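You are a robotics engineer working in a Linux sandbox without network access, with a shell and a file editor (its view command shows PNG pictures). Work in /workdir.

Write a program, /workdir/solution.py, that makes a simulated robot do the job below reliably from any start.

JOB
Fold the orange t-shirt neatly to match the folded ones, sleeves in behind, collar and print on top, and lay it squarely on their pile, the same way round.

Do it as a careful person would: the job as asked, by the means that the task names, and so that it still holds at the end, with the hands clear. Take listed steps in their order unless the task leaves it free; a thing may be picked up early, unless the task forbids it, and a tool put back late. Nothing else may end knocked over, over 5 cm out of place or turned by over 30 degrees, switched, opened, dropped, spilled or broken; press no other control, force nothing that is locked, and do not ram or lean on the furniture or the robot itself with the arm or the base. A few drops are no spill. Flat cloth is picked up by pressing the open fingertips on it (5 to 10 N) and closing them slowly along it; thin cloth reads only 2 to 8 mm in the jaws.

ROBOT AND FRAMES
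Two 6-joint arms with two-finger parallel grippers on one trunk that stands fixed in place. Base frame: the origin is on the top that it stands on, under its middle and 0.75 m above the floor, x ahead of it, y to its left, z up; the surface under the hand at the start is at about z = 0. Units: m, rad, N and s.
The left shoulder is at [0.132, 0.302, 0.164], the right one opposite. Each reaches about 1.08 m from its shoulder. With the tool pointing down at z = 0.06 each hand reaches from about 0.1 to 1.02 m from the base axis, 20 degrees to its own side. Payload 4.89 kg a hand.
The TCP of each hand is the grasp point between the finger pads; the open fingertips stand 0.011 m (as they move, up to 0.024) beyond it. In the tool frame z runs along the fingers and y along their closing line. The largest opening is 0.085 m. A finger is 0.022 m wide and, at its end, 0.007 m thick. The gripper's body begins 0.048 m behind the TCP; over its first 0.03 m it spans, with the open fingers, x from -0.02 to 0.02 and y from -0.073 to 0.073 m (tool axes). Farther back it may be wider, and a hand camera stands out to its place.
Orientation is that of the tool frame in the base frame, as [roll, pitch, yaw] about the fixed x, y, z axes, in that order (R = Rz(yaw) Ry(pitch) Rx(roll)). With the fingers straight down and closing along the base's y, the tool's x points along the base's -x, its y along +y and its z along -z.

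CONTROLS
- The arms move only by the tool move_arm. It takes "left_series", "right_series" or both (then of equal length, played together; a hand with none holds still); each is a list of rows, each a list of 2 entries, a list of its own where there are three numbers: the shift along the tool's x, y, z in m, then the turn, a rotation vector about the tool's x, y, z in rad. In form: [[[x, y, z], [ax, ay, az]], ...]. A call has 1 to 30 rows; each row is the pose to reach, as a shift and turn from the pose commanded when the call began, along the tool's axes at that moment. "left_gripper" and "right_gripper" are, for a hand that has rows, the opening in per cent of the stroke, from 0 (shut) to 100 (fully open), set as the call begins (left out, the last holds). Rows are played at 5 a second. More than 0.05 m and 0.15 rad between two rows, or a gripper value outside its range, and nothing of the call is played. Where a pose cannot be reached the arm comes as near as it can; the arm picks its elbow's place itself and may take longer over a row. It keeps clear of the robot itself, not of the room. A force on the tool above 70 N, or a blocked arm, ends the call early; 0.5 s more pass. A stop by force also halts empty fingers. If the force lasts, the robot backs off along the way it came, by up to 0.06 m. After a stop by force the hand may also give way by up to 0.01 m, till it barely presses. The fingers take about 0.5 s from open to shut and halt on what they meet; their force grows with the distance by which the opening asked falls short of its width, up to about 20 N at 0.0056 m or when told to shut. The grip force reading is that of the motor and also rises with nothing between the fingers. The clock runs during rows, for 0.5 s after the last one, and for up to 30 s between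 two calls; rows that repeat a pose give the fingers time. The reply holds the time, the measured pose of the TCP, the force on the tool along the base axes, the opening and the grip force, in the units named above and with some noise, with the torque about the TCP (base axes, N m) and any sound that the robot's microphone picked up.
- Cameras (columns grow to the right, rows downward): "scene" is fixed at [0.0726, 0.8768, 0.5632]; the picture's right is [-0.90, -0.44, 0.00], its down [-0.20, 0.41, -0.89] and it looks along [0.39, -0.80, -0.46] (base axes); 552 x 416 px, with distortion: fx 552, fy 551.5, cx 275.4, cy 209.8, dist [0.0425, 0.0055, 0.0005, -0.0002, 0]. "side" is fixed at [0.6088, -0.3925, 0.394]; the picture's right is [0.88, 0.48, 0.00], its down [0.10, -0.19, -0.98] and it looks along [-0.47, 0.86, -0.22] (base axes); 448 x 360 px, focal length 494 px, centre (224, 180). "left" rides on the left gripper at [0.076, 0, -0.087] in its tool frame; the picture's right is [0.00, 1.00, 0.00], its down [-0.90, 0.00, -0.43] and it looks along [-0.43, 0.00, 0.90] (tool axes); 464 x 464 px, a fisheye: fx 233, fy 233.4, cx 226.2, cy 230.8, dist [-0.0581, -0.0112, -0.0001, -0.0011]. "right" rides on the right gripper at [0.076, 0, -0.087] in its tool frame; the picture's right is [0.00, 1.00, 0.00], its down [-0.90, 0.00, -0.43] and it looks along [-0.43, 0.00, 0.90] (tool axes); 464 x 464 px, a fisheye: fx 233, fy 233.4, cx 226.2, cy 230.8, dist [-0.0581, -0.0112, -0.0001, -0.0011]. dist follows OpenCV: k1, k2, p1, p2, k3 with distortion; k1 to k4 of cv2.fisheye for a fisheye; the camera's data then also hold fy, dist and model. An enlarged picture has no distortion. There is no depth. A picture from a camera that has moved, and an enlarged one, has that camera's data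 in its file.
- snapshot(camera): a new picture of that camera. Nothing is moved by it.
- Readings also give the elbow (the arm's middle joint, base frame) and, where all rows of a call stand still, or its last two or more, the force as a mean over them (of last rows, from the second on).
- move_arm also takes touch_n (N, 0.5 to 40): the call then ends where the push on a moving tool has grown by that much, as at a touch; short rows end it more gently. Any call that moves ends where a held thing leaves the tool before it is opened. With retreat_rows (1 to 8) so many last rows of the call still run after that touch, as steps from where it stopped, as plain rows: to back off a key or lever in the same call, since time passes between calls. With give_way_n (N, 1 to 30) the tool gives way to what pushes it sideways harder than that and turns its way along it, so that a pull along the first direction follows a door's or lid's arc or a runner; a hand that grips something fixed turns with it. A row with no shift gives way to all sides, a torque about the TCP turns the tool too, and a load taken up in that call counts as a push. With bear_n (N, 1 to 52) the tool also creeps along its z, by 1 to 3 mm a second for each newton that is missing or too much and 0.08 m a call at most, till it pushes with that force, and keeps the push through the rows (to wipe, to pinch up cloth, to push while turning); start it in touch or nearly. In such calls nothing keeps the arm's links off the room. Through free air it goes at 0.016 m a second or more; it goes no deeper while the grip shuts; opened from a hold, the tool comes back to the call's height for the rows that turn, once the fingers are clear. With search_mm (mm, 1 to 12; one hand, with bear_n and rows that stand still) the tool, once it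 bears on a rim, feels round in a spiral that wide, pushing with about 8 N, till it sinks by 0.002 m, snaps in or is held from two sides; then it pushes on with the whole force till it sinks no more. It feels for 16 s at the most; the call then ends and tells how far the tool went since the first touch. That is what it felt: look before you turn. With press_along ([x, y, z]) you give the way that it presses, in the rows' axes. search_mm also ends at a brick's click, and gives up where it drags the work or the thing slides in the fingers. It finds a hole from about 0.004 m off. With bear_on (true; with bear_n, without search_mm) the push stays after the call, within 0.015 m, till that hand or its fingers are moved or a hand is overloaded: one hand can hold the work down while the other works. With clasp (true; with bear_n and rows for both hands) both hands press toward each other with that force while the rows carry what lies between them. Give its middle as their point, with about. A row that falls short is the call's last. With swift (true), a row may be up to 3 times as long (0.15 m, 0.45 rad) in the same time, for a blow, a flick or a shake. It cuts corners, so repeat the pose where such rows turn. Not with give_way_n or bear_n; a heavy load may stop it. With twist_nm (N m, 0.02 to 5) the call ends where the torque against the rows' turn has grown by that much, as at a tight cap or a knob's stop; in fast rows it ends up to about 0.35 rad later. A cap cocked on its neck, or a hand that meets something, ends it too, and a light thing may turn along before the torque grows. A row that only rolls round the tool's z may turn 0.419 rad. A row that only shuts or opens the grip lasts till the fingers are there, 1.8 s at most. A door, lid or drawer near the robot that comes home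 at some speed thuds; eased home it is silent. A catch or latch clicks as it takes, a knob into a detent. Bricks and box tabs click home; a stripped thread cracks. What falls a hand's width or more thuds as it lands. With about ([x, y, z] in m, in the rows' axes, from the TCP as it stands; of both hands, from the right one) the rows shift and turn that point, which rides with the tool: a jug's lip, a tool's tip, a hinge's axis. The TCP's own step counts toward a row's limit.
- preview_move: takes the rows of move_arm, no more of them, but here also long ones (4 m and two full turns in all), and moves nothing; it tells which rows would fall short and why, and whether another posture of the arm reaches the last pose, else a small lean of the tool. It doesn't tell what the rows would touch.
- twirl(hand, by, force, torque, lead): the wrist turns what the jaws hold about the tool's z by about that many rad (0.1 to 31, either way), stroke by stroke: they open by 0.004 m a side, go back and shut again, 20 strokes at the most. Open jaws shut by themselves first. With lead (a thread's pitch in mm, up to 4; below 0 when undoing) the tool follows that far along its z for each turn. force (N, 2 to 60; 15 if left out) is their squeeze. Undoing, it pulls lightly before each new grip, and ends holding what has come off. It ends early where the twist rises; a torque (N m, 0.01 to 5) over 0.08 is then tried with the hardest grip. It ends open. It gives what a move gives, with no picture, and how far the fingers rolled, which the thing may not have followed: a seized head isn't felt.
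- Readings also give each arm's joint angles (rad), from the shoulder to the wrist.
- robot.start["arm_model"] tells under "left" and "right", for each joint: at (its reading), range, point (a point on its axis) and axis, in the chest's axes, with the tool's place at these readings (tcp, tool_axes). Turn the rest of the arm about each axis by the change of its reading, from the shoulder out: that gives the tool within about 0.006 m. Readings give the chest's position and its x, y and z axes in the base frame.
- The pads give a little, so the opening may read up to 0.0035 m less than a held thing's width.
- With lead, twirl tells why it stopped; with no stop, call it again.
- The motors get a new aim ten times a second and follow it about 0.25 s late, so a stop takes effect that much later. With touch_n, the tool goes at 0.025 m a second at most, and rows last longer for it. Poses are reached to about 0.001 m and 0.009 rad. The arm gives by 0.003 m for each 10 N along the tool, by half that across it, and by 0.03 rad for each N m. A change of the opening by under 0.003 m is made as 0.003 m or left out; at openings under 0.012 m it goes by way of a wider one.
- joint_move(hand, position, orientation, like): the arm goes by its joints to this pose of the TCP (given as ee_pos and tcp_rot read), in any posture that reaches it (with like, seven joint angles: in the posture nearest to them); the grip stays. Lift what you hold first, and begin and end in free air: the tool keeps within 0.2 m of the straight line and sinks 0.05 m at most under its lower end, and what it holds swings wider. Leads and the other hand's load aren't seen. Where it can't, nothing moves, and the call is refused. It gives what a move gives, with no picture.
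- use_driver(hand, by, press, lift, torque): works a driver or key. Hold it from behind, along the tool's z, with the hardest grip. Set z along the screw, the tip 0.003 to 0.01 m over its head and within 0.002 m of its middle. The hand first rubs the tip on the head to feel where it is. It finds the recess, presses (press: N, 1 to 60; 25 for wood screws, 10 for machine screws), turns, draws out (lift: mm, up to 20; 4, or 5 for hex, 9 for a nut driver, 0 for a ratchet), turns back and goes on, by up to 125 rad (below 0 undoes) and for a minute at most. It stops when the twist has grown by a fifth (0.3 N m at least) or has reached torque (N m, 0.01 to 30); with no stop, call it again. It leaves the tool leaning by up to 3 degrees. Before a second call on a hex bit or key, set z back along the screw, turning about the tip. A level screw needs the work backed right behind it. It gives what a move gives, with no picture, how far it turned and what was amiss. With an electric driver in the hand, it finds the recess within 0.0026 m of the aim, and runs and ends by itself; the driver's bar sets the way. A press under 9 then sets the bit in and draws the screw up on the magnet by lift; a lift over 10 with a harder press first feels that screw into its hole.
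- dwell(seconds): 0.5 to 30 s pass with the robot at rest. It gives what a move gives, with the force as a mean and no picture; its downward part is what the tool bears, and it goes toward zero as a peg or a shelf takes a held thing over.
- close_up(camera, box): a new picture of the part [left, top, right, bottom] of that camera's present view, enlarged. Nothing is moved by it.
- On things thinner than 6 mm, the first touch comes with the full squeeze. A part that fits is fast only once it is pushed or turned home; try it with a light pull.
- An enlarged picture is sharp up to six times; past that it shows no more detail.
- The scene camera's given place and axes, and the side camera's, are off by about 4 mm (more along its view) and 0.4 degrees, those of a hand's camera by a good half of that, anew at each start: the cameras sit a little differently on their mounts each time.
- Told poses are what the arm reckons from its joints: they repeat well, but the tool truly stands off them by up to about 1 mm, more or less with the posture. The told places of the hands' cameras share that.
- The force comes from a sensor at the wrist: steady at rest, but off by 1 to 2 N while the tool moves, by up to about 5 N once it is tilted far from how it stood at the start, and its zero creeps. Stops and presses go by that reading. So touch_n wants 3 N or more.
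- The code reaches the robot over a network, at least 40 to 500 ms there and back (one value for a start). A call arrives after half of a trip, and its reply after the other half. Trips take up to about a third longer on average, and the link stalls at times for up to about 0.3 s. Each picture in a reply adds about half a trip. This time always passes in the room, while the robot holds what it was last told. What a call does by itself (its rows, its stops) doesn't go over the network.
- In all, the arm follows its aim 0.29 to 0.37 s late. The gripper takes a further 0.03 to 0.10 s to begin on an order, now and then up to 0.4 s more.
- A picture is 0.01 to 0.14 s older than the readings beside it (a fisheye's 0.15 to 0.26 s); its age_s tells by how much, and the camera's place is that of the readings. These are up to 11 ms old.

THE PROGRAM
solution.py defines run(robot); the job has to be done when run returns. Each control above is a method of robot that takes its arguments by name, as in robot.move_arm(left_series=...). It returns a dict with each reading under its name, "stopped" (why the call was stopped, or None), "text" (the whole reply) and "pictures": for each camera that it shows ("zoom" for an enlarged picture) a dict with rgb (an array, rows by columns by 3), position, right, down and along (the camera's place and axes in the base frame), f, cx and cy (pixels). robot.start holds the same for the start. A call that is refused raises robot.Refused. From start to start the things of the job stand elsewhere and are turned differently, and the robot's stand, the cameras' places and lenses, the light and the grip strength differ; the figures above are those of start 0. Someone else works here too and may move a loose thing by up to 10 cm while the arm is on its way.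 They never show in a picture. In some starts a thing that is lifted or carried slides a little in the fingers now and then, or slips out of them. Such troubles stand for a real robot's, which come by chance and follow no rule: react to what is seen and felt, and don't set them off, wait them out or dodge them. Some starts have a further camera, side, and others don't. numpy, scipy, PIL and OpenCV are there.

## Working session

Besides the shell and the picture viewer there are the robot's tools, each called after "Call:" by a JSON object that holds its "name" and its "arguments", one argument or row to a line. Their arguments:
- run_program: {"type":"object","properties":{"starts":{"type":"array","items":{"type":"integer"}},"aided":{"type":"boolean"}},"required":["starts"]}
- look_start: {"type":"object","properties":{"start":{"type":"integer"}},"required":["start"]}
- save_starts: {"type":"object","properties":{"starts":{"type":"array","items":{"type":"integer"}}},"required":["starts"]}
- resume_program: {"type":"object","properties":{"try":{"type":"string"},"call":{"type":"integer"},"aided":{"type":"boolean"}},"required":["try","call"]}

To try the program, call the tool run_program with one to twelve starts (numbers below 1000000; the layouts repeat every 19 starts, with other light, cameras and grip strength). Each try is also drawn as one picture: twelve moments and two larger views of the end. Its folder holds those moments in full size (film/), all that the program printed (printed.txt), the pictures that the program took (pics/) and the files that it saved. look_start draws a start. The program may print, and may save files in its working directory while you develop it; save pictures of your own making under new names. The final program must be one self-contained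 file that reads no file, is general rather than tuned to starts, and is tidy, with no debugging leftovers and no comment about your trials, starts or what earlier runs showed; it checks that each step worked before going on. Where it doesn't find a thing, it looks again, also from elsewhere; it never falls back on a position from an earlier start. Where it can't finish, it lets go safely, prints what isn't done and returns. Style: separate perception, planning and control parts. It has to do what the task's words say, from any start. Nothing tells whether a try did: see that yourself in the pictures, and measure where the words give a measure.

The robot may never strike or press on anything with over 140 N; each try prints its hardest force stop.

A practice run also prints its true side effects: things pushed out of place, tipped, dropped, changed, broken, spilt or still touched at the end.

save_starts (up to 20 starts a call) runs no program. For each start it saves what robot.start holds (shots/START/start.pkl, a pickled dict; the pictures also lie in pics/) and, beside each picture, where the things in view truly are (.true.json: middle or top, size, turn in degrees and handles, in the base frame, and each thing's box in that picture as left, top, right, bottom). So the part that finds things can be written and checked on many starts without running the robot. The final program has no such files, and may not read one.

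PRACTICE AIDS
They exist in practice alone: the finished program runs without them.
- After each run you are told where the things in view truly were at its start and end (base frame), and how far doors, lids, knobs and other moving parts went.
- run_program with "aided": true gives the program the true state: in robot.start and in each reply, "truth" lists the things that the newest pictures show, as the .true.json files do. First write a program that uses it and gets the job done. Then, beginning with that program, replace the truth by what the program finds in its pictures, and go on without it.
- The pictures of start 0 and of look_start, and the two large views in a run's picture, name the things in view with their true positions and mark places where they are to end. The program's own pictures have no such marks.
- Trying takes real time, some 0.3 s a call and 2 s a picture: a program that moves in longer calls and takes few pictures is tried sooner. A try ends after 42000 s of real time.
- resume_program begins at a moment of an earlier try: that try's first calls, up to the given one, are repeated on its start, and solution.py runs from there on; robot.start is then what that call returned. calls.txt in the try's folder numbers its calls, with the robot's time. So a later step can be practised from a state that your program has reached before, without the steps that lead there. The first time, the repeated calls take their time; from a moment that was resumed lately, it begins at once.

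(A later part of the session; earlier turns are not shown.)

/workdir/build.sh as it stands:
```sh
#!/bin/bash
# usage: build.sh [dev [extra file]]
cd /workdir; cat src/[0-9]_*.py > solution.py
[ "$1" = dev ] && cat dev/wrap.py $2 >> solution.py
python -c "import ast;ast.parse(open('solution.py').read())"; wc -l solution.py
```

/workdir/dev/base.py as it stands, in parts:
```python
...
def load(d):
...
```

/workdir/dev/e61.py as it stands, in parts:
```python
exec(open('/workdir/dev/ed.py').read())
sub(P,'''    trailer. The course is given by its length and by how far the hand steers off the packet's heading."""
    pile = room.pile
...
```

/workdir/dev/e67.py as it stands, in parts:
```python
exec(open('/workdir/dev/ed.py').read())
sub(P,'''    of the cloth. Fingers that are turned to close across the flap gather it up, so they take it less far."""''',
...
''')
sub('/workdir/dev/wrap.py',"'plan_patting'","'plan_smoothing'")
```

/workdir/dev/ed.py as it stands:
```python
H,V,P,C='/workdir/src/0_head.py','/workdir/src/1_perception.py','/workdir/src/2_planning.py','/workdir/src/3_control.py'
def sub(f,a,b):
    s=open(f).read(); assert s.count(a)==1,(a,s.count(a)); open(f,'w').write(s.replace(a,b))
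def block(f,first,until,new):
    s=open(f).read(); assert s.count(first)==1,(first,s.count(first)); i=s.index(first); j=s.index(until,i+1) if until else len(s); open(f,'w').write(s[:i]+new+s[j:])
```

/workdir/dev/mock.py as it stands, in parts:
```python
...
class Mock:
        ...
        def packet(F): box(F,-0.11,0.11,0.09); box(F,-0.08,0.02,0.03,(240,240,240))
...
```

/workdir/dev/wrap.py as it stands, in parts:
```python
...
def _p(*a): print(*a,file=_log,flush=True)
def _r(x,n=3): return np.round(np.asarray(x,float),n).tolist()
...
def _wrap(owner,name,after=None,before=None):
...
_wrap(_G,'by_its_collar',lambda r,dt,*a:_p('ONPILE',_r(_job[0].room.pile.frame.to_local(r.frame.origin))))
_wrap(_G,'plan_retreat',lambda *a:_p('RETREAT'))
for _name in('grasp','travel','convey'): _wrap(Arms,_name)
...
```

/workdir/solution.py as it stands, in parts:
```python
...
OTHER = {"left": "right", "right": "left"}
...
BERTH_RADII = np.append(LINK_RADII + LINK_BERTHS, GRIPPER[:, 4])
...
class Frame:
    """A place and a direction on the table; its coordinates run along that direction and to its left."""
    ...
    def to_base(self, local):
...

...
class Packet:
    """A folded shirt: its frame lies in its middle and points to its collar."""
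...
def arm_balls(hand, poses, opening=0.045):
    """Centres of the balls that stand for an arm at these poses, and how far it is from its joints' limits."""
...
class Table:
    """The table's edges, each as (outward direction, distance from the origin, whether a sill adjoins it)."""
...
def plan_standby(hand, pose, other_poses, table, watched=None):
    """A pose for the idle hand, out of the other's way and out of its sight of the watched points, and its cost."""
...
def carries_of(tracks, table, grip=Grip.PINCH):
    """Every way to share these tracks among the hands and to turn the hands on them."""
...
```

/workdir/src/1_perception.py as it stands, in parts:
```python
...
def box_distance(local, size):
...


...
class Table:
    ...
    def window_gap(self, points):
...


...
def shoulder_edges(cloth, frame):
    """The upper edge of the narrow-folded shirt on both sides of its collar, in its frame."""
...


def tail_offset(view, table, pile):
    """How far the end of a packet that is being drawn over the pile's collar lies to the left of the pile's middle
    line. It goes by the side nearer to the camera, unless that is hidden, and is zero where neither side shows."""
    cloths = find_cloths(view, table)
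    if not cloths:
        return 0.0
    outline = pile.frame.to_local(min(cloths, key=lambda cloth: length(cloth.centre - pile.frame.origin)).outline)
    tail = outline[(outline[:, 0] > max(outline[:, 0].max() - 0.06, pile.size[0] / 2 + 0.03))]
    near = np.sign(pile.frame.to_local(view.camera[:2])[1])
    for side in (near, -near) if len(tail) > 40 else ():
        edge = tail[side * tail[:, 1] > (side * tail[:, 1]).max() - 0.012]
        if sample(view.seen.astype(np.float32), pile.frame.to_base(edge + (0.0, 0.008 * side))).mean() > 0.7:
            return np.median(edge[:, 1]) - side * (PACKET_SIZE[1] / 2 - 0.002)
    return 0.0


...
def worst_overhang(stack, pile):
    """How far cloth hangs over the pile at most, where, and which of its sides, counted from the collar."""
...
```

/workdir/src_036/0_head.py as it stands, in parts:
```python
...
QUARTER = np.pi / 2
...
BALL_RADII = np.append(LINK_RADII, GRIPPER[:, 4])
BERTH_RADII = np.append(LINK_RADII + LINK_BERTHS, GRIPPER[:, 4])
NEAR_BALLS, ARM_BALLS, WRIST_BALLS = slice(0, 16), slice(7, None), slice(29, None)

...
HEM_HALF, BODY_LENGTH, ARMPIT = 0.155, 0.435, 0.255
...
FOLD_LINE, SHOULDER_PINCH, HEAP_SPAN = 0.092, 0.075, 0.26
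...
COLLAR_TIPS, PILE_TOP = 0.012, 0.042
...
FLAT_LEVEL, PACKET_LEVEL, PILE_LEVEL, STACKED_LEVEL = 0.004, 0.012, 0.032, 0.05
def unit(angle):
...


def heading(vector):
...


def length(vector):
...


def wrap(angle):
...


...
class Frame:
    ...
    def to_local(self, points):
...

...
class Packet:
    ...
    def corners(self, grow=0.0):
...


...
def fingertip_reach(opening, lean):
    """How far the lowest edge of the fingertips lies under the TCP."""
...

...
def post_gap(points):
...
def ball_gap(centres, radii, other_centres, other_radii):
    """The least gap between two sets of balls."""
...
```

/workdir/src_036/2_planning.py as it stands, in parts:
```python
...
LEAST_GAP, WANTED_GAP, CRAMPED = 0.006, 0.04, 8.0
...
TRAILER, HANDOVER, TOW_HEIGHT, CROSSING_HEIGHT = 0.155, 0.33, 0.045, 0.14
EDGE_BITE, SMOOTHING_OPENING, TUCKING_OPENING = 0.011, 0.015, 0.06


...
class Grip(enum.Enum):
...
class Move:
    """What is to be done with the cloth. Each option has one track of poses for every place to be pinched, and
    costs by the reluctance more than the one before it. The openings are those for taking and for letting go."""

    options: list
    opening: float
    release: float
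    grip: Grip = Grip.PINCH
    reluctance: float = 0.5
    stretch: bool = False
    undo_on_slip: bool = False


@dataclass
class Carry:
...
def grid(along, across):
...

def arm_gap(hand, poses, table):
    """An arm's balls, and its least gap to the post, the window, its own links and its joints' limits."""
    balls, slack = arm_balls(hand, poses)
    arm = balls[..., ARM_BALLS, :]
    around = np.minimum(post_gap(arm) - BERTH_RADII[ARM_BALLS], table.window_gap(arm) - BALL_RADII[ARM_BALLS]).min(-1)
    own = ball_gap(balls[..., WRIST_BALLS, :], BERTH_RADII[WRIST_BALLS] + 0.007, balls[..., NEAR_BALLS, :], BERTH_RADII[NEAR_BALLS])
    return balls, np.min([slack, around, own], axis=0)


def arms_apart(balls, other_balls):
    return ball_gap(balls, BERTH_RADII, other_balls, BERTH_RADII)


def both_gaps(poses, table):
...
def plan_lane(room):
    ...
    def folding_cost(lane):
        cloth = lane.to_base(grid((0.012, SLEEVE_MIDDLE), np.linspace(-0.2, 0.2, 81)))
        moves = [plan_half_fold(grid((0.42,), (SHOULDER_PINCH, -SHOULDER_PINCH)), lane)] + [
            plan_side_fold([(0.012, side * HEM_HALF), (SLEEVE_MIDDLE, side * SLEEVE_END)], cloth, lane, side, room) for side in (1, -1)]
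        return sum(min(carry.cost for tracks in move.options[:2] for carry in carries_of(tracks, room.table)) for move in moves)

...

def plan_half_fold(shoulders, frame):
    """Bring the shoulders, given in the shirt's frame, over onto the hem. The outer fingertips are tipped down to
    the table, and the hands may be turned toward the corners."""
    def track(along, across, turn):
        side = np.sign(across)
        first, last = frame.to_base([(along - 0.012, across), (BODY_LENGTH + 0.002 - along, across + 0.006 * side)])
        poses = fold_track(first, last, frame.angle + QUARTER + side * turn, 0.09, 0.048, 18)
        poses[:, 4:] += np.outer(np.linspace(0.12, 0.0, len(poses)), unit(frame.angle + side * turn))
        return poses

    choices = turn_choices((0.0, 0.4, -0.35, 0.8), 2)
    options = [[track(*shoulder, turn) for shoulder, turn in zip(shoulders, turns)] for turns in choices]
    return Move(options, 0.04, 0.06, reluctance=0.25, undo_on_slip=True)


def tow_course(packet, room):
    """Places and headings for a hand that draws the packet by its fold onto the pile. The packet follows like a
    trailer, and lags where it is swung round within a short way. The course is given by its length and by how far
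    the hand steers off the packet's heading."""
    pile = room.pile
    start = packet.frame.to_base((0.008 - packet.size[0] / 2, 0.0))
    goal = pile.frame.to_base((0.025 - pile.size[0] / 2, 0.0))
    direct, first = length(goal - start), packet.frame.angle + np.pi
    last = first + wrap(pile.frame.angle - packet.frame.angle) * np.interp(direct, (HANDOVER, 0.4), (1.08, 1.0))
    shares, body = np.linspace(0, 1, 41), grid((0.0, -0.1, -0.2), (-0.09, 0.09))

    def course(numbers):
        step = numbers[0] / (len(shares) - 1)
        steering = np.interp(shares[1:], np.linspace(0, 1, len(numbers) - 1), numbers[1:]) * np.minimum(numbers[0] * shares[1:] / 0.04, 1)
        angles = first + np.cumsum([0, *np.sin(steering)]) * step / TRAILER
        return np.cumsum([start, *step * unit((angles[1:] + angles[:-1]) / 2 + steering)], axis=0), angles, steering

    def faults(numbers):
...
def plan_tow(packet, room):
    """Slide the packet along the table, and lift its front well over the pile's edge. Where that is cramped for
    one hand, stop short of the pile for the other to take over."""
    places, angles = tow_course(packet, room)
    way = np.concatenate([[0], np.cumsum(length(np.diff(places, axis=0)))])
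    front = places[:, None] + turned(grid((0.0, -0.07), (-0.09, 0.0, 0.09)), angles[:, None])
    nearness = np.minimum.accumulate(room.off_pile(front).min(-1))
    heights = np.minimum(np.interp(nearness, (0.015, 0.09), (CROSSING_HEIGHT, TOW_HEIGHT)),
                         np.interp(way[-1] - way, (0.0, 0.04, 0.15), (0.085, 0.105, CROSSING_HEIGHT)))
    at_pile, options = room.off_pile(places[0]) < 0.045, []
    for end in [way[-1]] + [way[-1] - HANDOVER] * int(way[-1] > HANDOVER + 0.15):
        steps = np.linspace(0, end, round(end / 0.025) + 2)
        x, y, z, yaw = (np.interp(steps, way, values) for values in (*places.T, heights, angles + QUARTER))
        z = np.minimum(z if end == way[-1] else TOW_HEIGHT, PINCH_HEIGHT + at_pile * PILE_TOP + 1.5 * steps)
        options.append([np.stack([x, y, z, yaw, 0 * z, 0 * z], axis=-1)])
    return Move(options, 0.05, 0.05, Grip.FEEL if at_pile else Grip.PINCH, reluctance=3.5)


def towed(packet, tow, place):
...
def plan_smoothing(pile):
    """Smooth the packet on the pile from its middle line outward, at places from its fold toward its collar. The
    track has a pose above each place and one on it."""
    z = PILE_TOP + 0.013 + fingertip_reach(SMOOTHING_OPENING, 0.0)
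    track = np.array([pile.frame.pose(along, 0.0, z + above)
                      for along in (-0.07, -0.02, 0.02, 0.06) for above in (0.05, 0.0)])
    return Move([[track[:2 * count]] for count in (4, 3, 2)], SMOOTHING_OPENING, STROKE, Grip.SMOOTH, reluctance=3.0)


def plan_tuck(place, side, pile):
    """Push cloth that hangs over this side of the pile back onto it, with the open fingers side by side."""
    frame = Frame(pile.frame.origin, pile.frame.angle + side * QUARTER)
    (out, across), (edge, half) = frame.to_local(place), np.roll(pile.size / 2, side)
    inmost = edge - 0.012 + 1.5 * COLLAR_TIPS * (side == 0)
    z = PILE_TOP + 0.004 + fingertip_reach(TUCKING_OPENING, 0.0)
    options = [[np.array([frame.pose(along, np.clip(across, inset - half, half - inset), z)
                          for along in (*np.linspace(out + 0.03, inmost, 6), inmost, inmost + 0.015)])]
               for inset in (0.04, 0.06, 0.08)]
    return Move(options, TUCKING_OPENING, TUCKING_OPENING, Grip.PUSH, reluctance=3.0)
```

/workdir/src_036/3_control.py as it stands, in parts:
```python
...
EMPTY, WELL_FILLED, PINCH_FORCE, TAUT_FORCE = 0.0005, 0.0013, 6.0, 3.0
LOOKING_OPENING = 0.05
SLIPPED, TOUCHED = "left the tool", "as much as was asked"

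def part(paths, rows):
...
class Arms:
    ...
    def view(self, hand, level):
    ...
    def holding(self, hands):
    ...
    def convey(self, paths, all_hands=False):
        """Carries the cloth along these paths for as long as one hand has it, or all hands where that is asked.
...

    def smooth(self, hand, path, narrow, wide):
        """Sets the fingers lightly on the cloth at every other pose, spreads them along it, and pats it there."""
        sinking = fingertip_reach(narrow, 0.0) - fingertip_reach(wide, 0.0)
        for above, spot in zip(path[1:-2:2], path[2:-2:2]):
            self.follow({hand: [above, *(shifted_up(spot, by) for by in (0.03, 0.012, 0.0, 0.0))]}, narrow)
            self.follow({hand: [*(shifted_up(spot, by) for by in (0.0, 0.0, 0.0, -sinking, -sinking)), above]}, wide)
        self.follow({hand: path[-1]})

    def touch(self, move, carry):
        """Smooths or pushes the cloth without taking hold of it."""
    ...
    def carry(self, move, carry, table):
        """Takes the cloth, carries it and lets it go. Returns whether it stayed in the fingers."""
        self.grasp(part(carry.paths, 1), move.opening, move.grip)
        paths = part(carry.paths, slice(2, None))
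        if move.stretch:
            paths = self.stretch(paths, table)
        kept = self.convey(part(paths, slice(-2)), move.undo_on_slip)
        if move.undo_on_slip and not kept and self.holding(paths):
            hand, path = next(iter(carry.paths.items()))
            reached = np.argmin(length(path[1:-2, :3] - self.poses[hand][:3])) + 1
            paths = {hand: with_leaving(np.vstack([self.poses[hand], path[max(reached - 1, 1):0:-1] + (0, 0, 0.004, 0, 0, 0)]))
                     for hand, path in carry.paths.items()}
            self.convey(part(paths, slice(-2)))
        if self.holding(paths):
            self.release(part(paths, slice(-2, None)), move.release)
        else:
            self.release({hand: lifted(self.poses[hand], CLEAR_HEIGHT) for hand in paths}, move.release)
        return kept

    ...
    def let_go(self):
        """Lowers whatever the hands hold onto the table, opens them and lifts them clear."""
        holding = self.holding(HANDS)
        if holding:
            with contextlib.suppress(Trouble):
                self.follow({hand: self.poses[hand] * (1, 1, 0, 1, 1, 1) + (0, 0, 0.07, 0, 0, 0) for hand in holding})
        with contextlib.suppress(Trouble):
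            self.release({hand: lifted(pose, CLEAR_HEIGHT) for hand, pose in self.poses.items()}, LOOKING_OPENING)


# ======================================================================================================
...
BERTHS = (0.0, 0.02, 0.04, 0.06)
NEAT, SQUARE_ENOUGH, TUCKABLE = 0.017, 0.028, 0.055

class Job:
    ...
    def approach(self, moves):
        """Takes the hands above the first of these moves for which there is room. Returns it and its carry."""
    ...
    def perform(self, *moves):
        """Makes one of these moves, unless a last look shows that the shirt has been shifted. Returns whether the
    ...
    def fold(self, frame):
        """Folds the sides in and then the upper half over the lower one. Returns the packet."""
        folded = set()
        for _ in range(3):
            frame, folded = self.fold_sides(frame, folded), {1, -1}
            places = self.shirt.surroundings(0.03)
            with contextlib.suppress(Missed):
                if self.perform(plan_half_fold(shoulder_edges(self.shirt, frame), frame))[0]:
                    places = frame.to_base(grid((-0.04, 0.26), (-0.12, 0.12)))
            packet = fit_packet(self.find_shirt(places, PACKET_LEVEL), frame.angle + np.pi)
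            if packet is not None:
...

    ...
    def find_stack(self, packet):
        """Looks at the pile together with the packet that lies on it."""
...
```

```bash
cd /workdir; cp -r src src_044; cat > /tmp/e1.py <<'EOF'
exec(open('/workdir/dev/ed.py').read())
# steering
sub(P,'''    costs by the reluctance more than the one before it. The openings are those for taking and for letting go."""
''','''    costs by the reluctance more than the one before it. The openings are those for taking and for letting go.
    A packet that is drawn onto the pile is steered by it."""
''')
sub(P,'''    undo_on_slip: bool = False

''','''    undo_on_slip: bool = False
    steer_by: Packet = None

''')
sub(P,'''    trailer, and lags where it is swung round within a short way. The course is given by its length and by how far
    the hand steers off the packet's heading."""''','''    trailer. The course is given by its length and by how far the hand steers off the packet's heading."""''')
sub(P,'''    last = first + wrap(pile.frame.angle - packet.frame.angle) * np.interp(direct, (HANDOVER, 0.4), (1.08, 1.0))
''','''    last = first + wrap(pile.frame.angle - packet.frame.angle)
''')
sub(P,'''Grip.FEEL if at_pile else Grip.PINCH, reluctance=3.5)

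''','''Grip.FEEL if at_pile else Grip.PINCH, reluctance=3.5, steer_by=room.pile)


def steering_halts(path, pile):
    """The rows of a tow at which to look how the packet's tail runs. There are none where it ends off the pile."""
    remaining = length(path[:-2, :2] - path[-3, :2])
    if box_distance(pile.frame.to_local(path[-3, :2]), pile.size) > 0.02:
        return []
    return [np.argmin(np.abs(remaining - mark)) for mark in STEERING_MARKS if remaining[0] > mark + 0.02]


def steered(hand, path, shift, pile, table):
    """The end of a tow, bent so that the packet's tail comes to lie this much farther to the pile's left. The hand
    is both turned and led aside for that, or only one of the two where the arm lacks the room."""
    taper = np.append(np.minimum(length(path[:-2, :2] - path[-3, :2]) / 0.04, 1.0), (0.0, 0.0))
    aside = np.outer(0.92 * shift * taper, (*unit(pile.frame.angle + QUARTER), 0, 0, 0, 0))
    turn = np.array([0, 0, 0, shift / TAIL_LEVER, 0, 0])
    wanted = np.minimum(arm_gap(hand, path, table)[1] - 0.004, WANTED_GAP / 4)
    for bent in (path + (turn + aside) / 2, path + turn, path + aside):
        if (arm_gap(hand, bent, table)[1] > wanted).all():
            return bent
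    return path

''')
sub(P,'''EDGE_BITE, SMOOTHING_OPENING, TUCKING_OPENING = 0.011, 0.015, 0.06
''','''STEERING_MARKS, TAIL_LEVER = (0.17, 0.105), 0.098
EDGE_BITE, SMOOTHING_OPENING, TUCKING_OPENING = 0.011, 0.04, 0.06
''')
sub(C,'''    def smooth(self, hand, path, narrow, wide):
        """Sets the fingers lightly on the cloth at every other pose, spreads them along it, and pats it there."""
        sinking = fingertip_reach(narrow, 0.0) - fingertip_reach(wide, 0.0)
''','''    def steer(self, paths, pile, table):
        """Draws the packet over the pile's edge, with halts to see how its tail runs. Returns the rest of the
        path, bent so that the tail falls in line. It gets part of the way there by itself."""
        (hand, planned), = paths.items()
        path, row, shift = planned, 0, 0.0
        for halt in steering_halts(planned, pile):
            self.convey({hand: [*path[row:halt + 1], path[halt]]})
            if not self.holding(paths):
                break
            offset = tail_offset(self.view(hand, PACKET_LEVEL), table, pile)
            row, shift = halt + 1, np.clip(0.6 * (shift - offset), -MOST_STEERING, MOST_STEERING)
            path = np.vstack([path[:row], steered(hand, planned[row:], shift, pile, table)])
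        return {hand: path[row:]}

    def smooth(self, hand, path, narrow, wide):
        """Sets the fingers lightly on the cloth at every other pose, spreads them along it, and pats it there."""
        sinking = fingertip_reach(narrow, 0.0) - fingertip_reach(wide, 0.0) + PAT_DEPTH
''')
sub(C,'''        kept = self.convey(part(paths, slice(-2)), move.undo_on_slip)
''','''        if move.steer_by is not None:
            paths = self.steer(paths, move.steer_by, table)
        kept = bool(self.holding(paths)) and self.convey(part(paths, slice(-2)), move.undo_on_slip)
''')
sub(C,'''LOOKING_OPENING = 0.05
''','''LOOKING_OPENING, MOST_STEERING, PAT_DEPTH = 0.05, 0.04, 0.01
''')
# half fold
sub(V,'''def tail_offset(view''','''def collar_end(cloth, frame):
    """How far the collar of the narrow-folded shirt reaches from the hem."""
    outline = frame.to_local(cloth.outline)
    return np.clip(outline[np.abs(outline[:, 1]) < 0.07, 0].max(), BODY_LENGTH - 0.025, BODY_LENGTH + 0.015)


def tail_offset(view''')
sub(P,'''def plan_half_fold(shoulders, frame):
    """Bring the shoulders, given in the shirt's frame, over onto the hem. The outer fingertips are tipped down to
    the table, and the hands may be turned toward the corners."""''','''def plan_half_fold(shoulders, collar, frame):
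    """Bring the shoulders, given in the shirt's frame, over till the collar's end lies just beyond the hem. The outer
    fingertips are tipped down to the table, and the hands may be turned toward the corners."""''')
sub(P,'(BODY_LENGTH + 0.002 - along, across + 0.006 * side)','(collar - 0.006 - along, across + 0.006 * side)')
sub(P,'''plan_half_fold(grid((0.42,), (SHOULDER_PINCH, -SHOULDER_PINCH)), lane)''','''plan_half_fold(grid((0.42,), (SHOULDER_PINCH, -SHOULDER_PINCH)), BODY_LENGTH, lane)''')
sub(C,'''                if self.perform(plan_half_fold(shoulder_edges(self.shirt, frame), frame))[0]:
''','''                move = plan_half_fold(shoulder_edges(self.shirt, frame), collar_end(self.shirt, frame), frame)
                if self.perform(move)[0]:
''')
# smoothing, tuck
sub(P,'z = PILE_TOP + 0.013 + fingertip_reach(SMOOTHING_OPENING, 0.0)','z = PILE_TOP + 0.016 + fingertip_reach(SMOOTHING_OPENING, 0.0)')
sub(P,'for along in (-0.07, -0.02, 0.02, 0.06)','for along in (-0.08, -0.04, 0.0, 0.05)')
sub(P,'inmost = edge - 0.012 + 1.5','inmost = edge - 0.006 + 1.5')
sub(P,'z = PILE_TOP + 0.004 + fingertip_reach(TUCKING_OPENING, 0.0)','z = PILE_TOP + 0.007 + fingertip_reach(TUCKING_OPENING, 0.0)')
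sub(C,'NEAT, SQUARE_ENOUGH, TUCKABLE = 0.017, 0.028, 0.055','NEAT, SQUARE_ENOUGH, TUCKABLE = 0.022, 0.03, 0.055')
sub(C,'''        with contextlib.suppress(Trouble):
            for _ in range(3):
                if NEAT < overhang < TUCKABLE:
                    self.arms.touch(*self.approach([plan_tuck(place, side, pile)]))
                    overhang, place, side = worst_overhang(self.find_stack(pile), pile)
''','''        before = TUCKABLE
        with contextlib.suppress(Trouble):
            for _ in range(2):
                if NEAT < overhang < before:
                    self.arms.touch(*self.approach([plan_tuck(place, side, pile)]))
                    before = overhang - 0.002
                    overhang, place, side = worst_overhang(self.find_stack(pile), pile)
''')
EOF
python /tmp/e1.py; grep -n "blocked" -B12 -A6 runs/036_start336/log.txt | cut -c1-260 | head -60
```

```text
150-  #92 t=222.7 (90s) n=7 left_gripper=100.0 l [0.191, -0.223, 0.128] o=0.0848 F=[-0.1, -0.1, 0.4] 
151-  #93 t=223.9 (3s) n=2 l [0.212, -0.224, 0.178] o=0.0848 F=[-0.2, -0.6, 0.6] 
152-  view right [0.06, -0.24, 0.34, 3.59, -0.06, 0.06] cpu 0.1
153-  transit cpu 1.2
154-  #94 t=228.7 (12s) n=12 left_gripper=58.8 l [0.318, -0.185, 0.419] o=0.0499 F=[-0.3, -0.3, 0.1] r [0.063, -0.239, 0.336] o=0.0506 F=[-0.3, -0.7, -0.4] 
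155-FOUND v11 #95 c=[0.136, -0.217] area=0.042 span=0.267 unseen=0.00 white=1133
156-TRUTH c [0.133, -0.226, 0.053] own [[0.235, -0.237, 0.051], [0.203, -0.285, 0.057], [0.125, -0.25, 0.051], [0.15, -0.209, 0.047]] neck [0.215, -0.281, 0.062] open 0.27 top 0.082
157-PILE {'centre': [0.135, -0.206, 0.031]}
158-PILE {'centre': [0.141, -0.206, 0.01]}
159-OVER 0.033 side 3 at [0.076, -0.122]
160-STEP plan_tuck after #95 t=229
161-CARRY cost 0.2 gap 0.030 cpu 0.1 l [0.146, -0.366] yaw -109 lean [0.03, 0.09]
162:  #96 t=232.4 (10s) n=14 left_gripper=70.6 l [0.193, -0.316, 0.225] o=0.0602 F=[-0.6, -0.7, 1.0] r [0.092, -0.081, 0.396] o=0.0605 F=[0.0, 0.0, 0.1] STOP stopped in row 12 (left hand): the arm was blocked (arm near the other arm); the commanded pose is now
163-TROUBLE in travel : a hand was stopped on its way
164-  #97 t=233.6 (3s) n=1 left_gripper=58.8 l [0.193, -0.316, 0.226] o=0.0499 F=[-0.7, -0.5, 1.4] r [0.092, -0.082, 0.396] o=0.0506 F=[-0.1, -0.2, 0.0] 
165-  #98 t=234.6 (2s) n=1 l [0.193, -0.316, 0.226] o=0.0499 F=[-0.8, -0.9, 1.5] r [0.092, -0.082, 0.396] o=0.0506 F=[-0.1, 0.0, -0.1] 
166-CALLS 98
```

```bash
cd /workdir; export OMP_NUM_THREADS=1 OPENBLAS_NUM_THREADS=1; ./build.sh; cat > dev/t80.py <<'EOF'
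import sys,pickle; sys.path.insert(0,'/workdir')
from solution import *
e,o,a,sz,cl,lo,la=pickle.load(open('runs/036_start336/room.pkl','rb')); table=Table(e); pile=Packet(Frame(o,a),sz)
poses={'left':np.array([0.318,-0.185,0.419,-1.9,0,0]),'right':np.array([0.06, -0.24, 0.34, 3.59, -0.06, 0.06])}
move=plan_tuck(pile.frame.to_base((0.076,-0.122)),3,pile)
for rank,tracks in enumerate(move.options):
  for c in carries_of(tracks,table,move.grip):
    h,p=next(iter(c.paths.items())); s,cost=plan_standby(OTHER[h],poses[OTHER[h]],p,table)
    A=arm_balls(h,p)[0]; B=arm_balls(OTHER[h],s)[0]
    D=length(A[:,:,None]-B)-BERTH_RADII[:,None]-BERTH_RADII
    print(rank,h,np.round(p[1,:4],2),'cost %.1f gap %.3f standby'%(c.cost,c.gap),np.round(s,2),'%.1f'%cost,'apart %.3f'%D.min(),np.unravel_index(D.argmin(),D.shape),'foot %.3f'%D[:,:,:3].min())
EOF
python dev/t80.py
```

```text
1574 solution.py
0 left [ 0.15 -0.37  0.07 -1.9 ] cost 0.2 gap 0.031 standby [ 0.29 -0.06  0.42  3.35  0.    0.  ] 62.7 apart -0.027 (np.int64(1), np.int64(39), np.int64(2)) foot -0.027
0 left [ 0.15 -0.37  0.07  1.24] cost 0.2 gap 0.031 standby [ 0.13 -0.04  0.42  3.54  0.    0.  ] 112.1 apart -0.054 (np.int64(1), np.int64(51), np.int64(2)) foot -0.054
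0 right [ 0.15 -0.36  0.07 -1.9 ] cost 62.7 gap -0.023 standby [ 0.39 -0.12  0.42 -1.92  0.    0.  ] 0.0 apart 0.160 (np.int64(4), np.int64(36), np.int64(40)) foot 0.512
0 right [ 0.15 -0.36  0.07  1.24] cost 99.1 gap -0.032 standby [ 0.39 -0.12  0.42 -1.92  0.    0.  ] 0.0 apart 0.144 (np.int64(6), np.int64(36), np.int64(40)) foot 0.489
1 left [ 0.13 -0.36  0.07 -1.9 ] cost 0.2 gap 0.030 standby [ 0.11 -0.02  0.42  3.63  0.    0.  ] 80.2 apart -0.038 (np.int64(1), np.int64(39), np.int64(2)) foot -0.038
1 left [ 0.13 -0.36  0.07  1.24] cost 0.2 gap 0.030 standby [ 0.12 -0.01  0.42  3.59  0.    0.  ] 158.1 apart -0.073 (np.int64(1), np.int64(51), np.int64(2)) foot -0.073
1 right [ 0.13 -0.35  0.07 -1.9 ] cost 94.5 gap -0.033 standby [ 0.39 -0.15  0.42 -1.92  0.    0.  ] 0.0 apart 0.156 (np.int64(6), np.int64(36), np.int64(40)) foot 0.490
1 right [ 0.13 -0.35  0.07  1.24] cost 155.0 gap -0.044 standby [ 0.39 -0.15  0.42 -1.92  0.    0.  ] 0.0 apart 0.148 (np.int64(9), np.int64(36), np.int64(40)) foot 0.479
2 left [ 0.11 -0.35  0.07 -1.9 ] cost 0.2 gap 0.031 standby [ 0.11 -0.02  0.42  3.63  0.    0.  ] 93.3 apart -0.045 (np.int64(1), np.int64(39), np.int64(2)) foot -0.045
2 left [ 0.11 -0.35  0.07  1.24] cost 0.2 gap 0.031 standby [ 0.11 -0.01  0.42  3.57  0.    0.  ] 210.1 apart -0.092 (np.int64(1), np.int64(51), np.int64(2)) foot -0.092
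2 right [ 0.11 -0.34  0.07 -1.9 ] cost 114.0 gap -0.036 standby [ 0.37 -0.17  0.42 -1.88  0.    0.  ] 0.0 apart 0.154 (np.int64(6), np.int64(36), np.int64(40)) foot 0.480
2 right [ 0.11 -0.34  0.07  1.24] cost 202.0 gap -0.053 standby [ 0.37 -0.17  0.42 -1.88  0.    0.  ] 0.0 apart 0.145 (np.int64(9), np.int64(36), np.int64(40)) foot 0.468
```

```bash
cd /workdir; export OMP_NUM_THREADS=1 OPENBLAS_NUM_THREADS=1; cat > /tmp/e2.py <<'EOF'
exec(open('/workdir/dev/ed.py').read())
block(P,'def arm_gap(','def arms_apart','''def arm_gap(hand, poses, table):
    """An arm's balls, and its least gap to the post, the window, the other arm's foot, its own links and its
    joints' limits."""
    balls, slack = arm_balls(hand, poses)
    arm, wrist, berths = balls[..., ARM_BALLS, :], balls[..., WRIST_BALLS, :], BERTH_RADII[WRIST_BALLS]
    post = (post_gap(arm) - BERTH_RADII[ARM_BALLS]).min(-1)
    window = (table.window_gap(arm) - BALL_RADII[ARM_BALLS]).min(-1)
    foot = ball_gap(wrist, berths, balls[..., FOOT_BALLS, :] * (1, -1, 1), BERTH_RADII[FOOT_BALLS])
    own = ball_gap(wrist, berths + 0.007, balls[..., NEAR_BALLS, :], BERTH_RADII[NEAR_BALLS])
    return balls, np.min([slack, post, window, foot, own], axis=0)


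''')
sub(H,'NEAR_BALLS, ARM_BALLS, WRIST_BALLS = slice(0, 16), slice(7, None), slice(29, None)','FOOT_BALLS, NEAR_BALLS, ARM_BALLS, WRIST_BALLS = slice(0, 3), slice(0, 16), slice(7, None), slice(29, None)')
sub('/workdir/dev/wrap.py',"_wrap(_G,'plan_retreat'","""def _after_tail(r,dt,view,table,pile):
    s='TAIL %.3f'%r
    for t in _truth[0] or []:
        if t['name']=='orange t-shirt' and t.get('own_corners'):
            own=np.array(t['own_corners']); s+=' true hem %s %s neck %s'%(_r(pile.frame.to_local(own[0,:2])),_r(pile.frame.to_local(own[1,:2])),_r(pile.frame.to_local(np.array(t['neck'][:2]))))
    _p(s)
_wrap(_G,'tail_offset',_after_tail)
_wrap(_G,'steered',lambda r,dt,hand,path,shift,*a:_p('STEER %.3f turn %.0f aside %.3f'%(shift,np.degrees(r[0,3]-path[0,3]),length(r[0,:2]-path[0,:2]))))
_wrap(_G,'collar_end',lambda r,dt,*a:_p('COLLAR %.3f'%r))
_wrap(_G,'plan_retreat'""")
EOF
python /tmp/e2.py; ./build.sh dev; cat dev/mockall.sh; sed -n 1,200p dev/mock.py | cut -c1-220
```

```text
1681 solution.py
cd /workdir; export OMP_NUM_THREADS=1 OPENBLAS_NUM_THREADS=1; rm -f /tmp/mock_start*/transits.pkl
(for i in 0 2 4 6 8 10 12 14 16 18; do python dev/mock.py $i | tr '\n' ' '; echo L$i; done > /tmp/a0.txt & for i in 1 3 5 7 9 11 13 15 17; do python dev/mock.py $i | tr '\n' ' '; echo L$i; done > /tmp/a1.txt; wait); cat /tmp/a0.txt /tmp/a1.txt | tr '\n' ';'; echo
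import sys,os,pickle,numpy as np,cv2,time
from scipy.spatial.transform import Rotation as Rot
i=int(sys.argv[1]); SLIP=[int(x) for x in sys.argv[2:]]
os.makedirs('/tmp/mock_start%d'%i,exist_ok=True); os.chdir('/tmp/mock_start%d'%i)
S={}; exec(open('/workdir/solution.py').read(),S)
start=pickle.load(open('/workdir/shots/%d/start.pkl'%i,'rb')); edges,po,pa,ps,cl,hc=pickle.load(open('/workdir/dev/rooms.pkl','rb'))[i]
MAP,Frame=S['MAP'],S['Frame']; T=S['Table'](edges)
class Mock:
    class Refused(Exception): pass
    def __init__(s):
        s.start=start; s.t=0; s.stage=0; s.o={h:0.085 for h in('left','right')}; s.shut=0; s.nc=0
        s.p={h:np.array(start[h+'_ee_pos']) for h in s.o}; s.R={h:Rot.from_euler('xyz',start[h+'_tcp_rot']).as_matrix() for h in s.o}; s.yaw={h:0. for h in s.o}
    def reply(s,stopped=None):
        r={'t':s.t,'text':'','stopped':stopped}
        for h in s.o:
            r|={h+'_ee_pos':s.p[h].tolist(),h+'_tcp_rot':Rot.from_matrix(s.R[h]).as_euler('xyz').tolist(),h+'_opening':s.o[h],h+'_force':[0,0,0],h+'_joint angles':[0]*6+[S['SIDE'][h]*s.yaw[h]]}
        return r
    def move_arm(s,**k):
        stop=None; hs=[h for h in s.o if h+'_series' in k]; n=len(k[hs[0]+'_series']); assert 1<=n<=30
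        if s.shut and n>6:
            s.nc+=1
            if s.nc in SLIP: n=n//2; stop='the held thing left the tool'
        if 'touch_n' in k: n=max(1,n-1); stop='the force on the tool changed by as much as was asked'
        for h in hs:
            rows=np.array(k[h+'_series']); a=np.concatenate([np.zeros((1,2,3)),rows]); assert np.isfinite(a).all()
            assert np.linalg.norm(np.diff(a[:,0],axis=0),axis=1).max()<=(0.15 if k.get('swift') else 0.05); Rs=Rot.from_rotvec(a[:,1]); assert (Rs[:-1].inv()*Rs[1:]).magnitude().max()<=0.15
            for j in range(1,n+1):
                y=np.arctan2(*-(s.R[h]@Rs[j].as_matrix())[1::-1,0]); s.yaw[h]+=S['wrap'](y-s.yaw[h])
            s.p[h]=s.p[h]+s.R[h]@rows[n-1,0]; s.R[h]=s.R[h]@Rs[n].as_matrix()
            if h+'_gripper' in k:
                g=k[h+'_gripper']; assert 0<=g<=100; s.o[h]=max(0.003,g*0.00085)
                if g==0: s.shut=1
                elif s.shut==1: s.shut=0; s.stage+=1; s.rel=(s.p[h].copy(),s.yaw[h])
                elif s.shut==2: s.shut=0
        if stop and 'left the' in stop: s.o[hs[0]]=0; s.shut=2 if s.stage==5 else 1
        s.t+=0.2*n+0.7; return s.reply(stop)
    def texture(s):
        im=np.zeros((700,700,3),np.uint8)+np.uint8([90,48,25]); im[T.inside(MAP,0.13)>0]=(200,195,195); im[T.inside(MAP)>0]=(128,132,125)
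        def poly(F,P,c=(200,85,55)): cv2.fillPoly(im,[np.round((F.to_base(np.array(P,float))-S['MAP_CORNER'])/0.002).astype(np.int32)],c)
        def box(F,a,b,w,c=(200,85,55)): poly(F,[(a,w),(b,w),(b,-w),(a,-w)],c)
        def packet(F): box(F,-0.11,0.11,0.09); box(F,-0.08,0.02,0.03,(240,240,240))
        packet(Frame(po,pa)); L=S['_job'][0].lane; k=s.stage
        up=[(0,0.155),(0.255,0.16),(0.27,0.17),(0.3,0.21),(0.36,0.2),(0.403,0.125),(0.435,0.055)]; fo=[(0,0.088),(0.418,0.088),(0.435,0.055)]
        def mir(P): return [(a,-b) for a,b in P[::-1]]
        if k==0: F=Frame(hc,1.7); poly(F,0.082*S['unit'](np.arange(20)*np.pi/10)); box(F,0,0.125,0.03)
        if k==1: poly(L,[(0.12,0.11),(0.3,0.08),(0.42,0),(0.3,-0.08),(0.12,-0.11)])
        if k==2: poly(L,[(0.08,0.155),(0.33,0.16),(0.37,0.19),(0.37,-0.19),(0.33,-0.16),(0.08,-0.155)])
        if k==3: poly(L,up+mir(up))
        if k==4: poly(L,fo+mir(up))
        if k==5: poly(L,fo+mir(fo))
        if k==6: packet(Frame(L.to_base((0.105,0)),L.angle+np.pi))
        if k>=7 and s.rel[0][2]<0.07:
            a=s.rel[1]+np.pi/2; a+=np.pi*(np.cos(a-pa)<0); packet(Frame(s.rel[0][:2]+0.1*S['unit'](a),a))
        return im
    def snapshot(s,camera):
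        h=camera if camera in s.o else 'left'; c0=start['pictures'][h]; R0=Rot.from_euler('xyz',start[h+'_tcp_rot']).as_matrix(); M=s.R[h]@R0.T; c=dict(c0)
        c['position']=s.p[h]+M@(np.array(c0['position'])-start[h+'_ee_pos'])
        for k in('right','down','along'): c[k]=M@c0[k]
        u,v=np.meshgrid(np.arange(464),np.arange(464)); x,y=(u-c['cx'])/c['f'],(v-c['cy'])/c['fy']; r=np.hypot(x,y)+1e-9
        A=np.linspace(0,1.25,200); a=np.interp(r,A*np.polyval([*c['dist'][::-1],1],A**2),A)
        d=np.dstack([np.sin(a)*x/r,np.sin(a)*y/r,np.cos(a)])@np.array([c['right'],c['down'],c['along']])
        P=c['position'][:2]+d[...,:2]*((0.01-c['position'][2])/np.minimum(d[...,2],-0.01))[...,None]; q=((P-S['MAP_CORNER'])/0.002).astype(np.float32)
        c['rgb']=cv2.remap(s.texture(),q[...,0],q[...,1],1,borderMode=cv2.BORDER_REPLICATE)
        return s.reply()|{'pictures':{camera:c}}
S['run'](Mock())
```

```bash
cd /workdir; time bash dev/mockall.sh; grep -h "STEER\|TAIL\|TROUBLE\|Trace" /tmp/mock_start*/log.txt | sort | uniq -c | sort -rn | head -20; for i in $(seq 0 18); do echo -n "L$i: "; grep "^CARRY" /tmp/mock_start$i/log.txt | awk '{printf "%s/%s ", $3,$5}'; echo; done
```

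```text
41 s real, t=161 L0;46 s real, t=172 L2;52 s real, t=187 L4;43 s real, t=182 L6;44 s real, t=176 L8;42 s real, t=177 L10;46 s real, t=159 L12;43 s real, t=180 L14;35 s real, t=157 L16;39 s real, t=178 L18;43 s real, t=172 L1;52 s real, t=193 L3;41 s real, t=166 L5;59 s real, t=174 L7;41 s real, t=173 L9;42 s real, t=178 L11;39 s real, t=163 L13;51 s real, t=199 L15;57 s real, t=174 L17;
     34 TAIL 0.000
     34 STEER 0.000 turn 0 aside 0.000
      1 TAIL 0.027
      1 TAIL 0.025
      1 TAIL 0.010
      1 TAIL -0.000
      1 STEER -0.025 turn -7 aside 0.011
      1 STEER -0.016 turn -5 aside 0.007
      1 STEER -0.006 turn -2 aside 0.003
      1 STEER -0.004 turn -1 aside 0.002
L0: 0.1/0.067 0.6/0.029 0.1/0.089 0.0/0.088 0.0/0.031 0.4/0.034 0.4/0.032 0.0/0.044 
L1: 0.0/0.087 1.9/0.023 1.4/0.020 0.5/0.024 0.3/0.024 0.8/0.018 3.2/0.025 1.4/0.019 
L2: 0.0/0.085 1.8/0.024 1.4/0.024 0.6/0.024 0.3/0.023 0.8/0.018 3.3/0.022 4.6/0.022 
L3: 0.0/0.094 3.4/0.021 2.4/0.016 2.0/0.021 0.4/0.022 0.8/0.024 3.9/0.026 2.1/0.023 5.2/0.019 
L4: 0.0/0.094 3.3/0.019 2.3/0.017 1.9/0.022 0.4/0.024 0.9/0.023 4.1/0.028 2.1/0.020 6.2/0.018 
L5: 0.1/0.056 0.7/0.025 0.1/0.079 0.0/0.089 0.0/0.032 0.3/0.035 0.2/0.034 0.2/0.022 
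L6: 0.0/0.086 1.8/0.024 1.4/0.024 0.5/0.025 0.3/0.022 0.8/0.019 3.7/0.032 1.6/0.025 7.2/0.020 
L7: 0.1/0.057 2.6/0.020 1.3/0.022 1.3/0.017 7.0/0.007 4.7/0.016 0.7/0.026 1.0/0.023 
L8: 0.0/0.087 2.0/0.022 1.5/0.022 0.6/0.023 0.3/0.022 0.9/0.017 3.8/0.025 1.0/0.026 0.8/0.026 
L9: 0.1/0.089 1.9/0.023 1.4/0.023 0.6/0.022 0.3/0.021 0.7/0.022 3.5/0.019 2.0/0.020 
L10: 0.0/0.087 2.0/0.022 1.4/0.023 0.5/0.025 0.3/0.023 0.9/0.017 3.7/0.025 2.1/0.023 1.5/0.017 
L11: 0.0/0.088 2.0/0.021 1.4/0.024 0.5/0.026 0.3/0.025 1.0/0.016 3.6/0.029 1.1/0.020 2.3/0.016 
L12: 0.0/0.057 1.9/0.021 2.7/0.023 0.0/0.046 0.0/0.070 3.3/0.026 0.0/0.031 0.2/0.018 
L13: 0.1/0.067 0.7/0.023 0.1/0.077 0.0/0.090 0.0/0.035 0.4/0.036 0.2/0.037 0.0/0.047 
L14: 0.0/0.085 2.1/0.021 1.5/0.020 0.5/0.026 0.4/0.022 1.0/0.016 3.6/0.030 1.4/0.021 4.7/0.020 
L15: 0.0/0.093 3.4/0.020 2.4/0.016 2.0/0.021 0.4/0.023 0.9/0.022 4.1/0.025 2.1/0.020 2.7/0.029 
L16: 0.0/0.063 0.6/0.019 0.1/0.076 0.0/0.075 0.0/0.033 0.3/0.022 0.0/0.060 0.0/0.058 
L17: 0.1/0.058 2.7/0.020 1.3/0.020 1.4/0.019 6.0/0.008 4.5/0.017 3.2/0.023 1.1/0.018 
L18: 0.1/0.088 2.0/0.022 1.5/0.022 0.5/0.024 0.3/0.022 0.8/0.018 4.3/0.020 2.1/0.018 
real	7m15.142s
user	13m26.734s
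sys	0m44.493s
```

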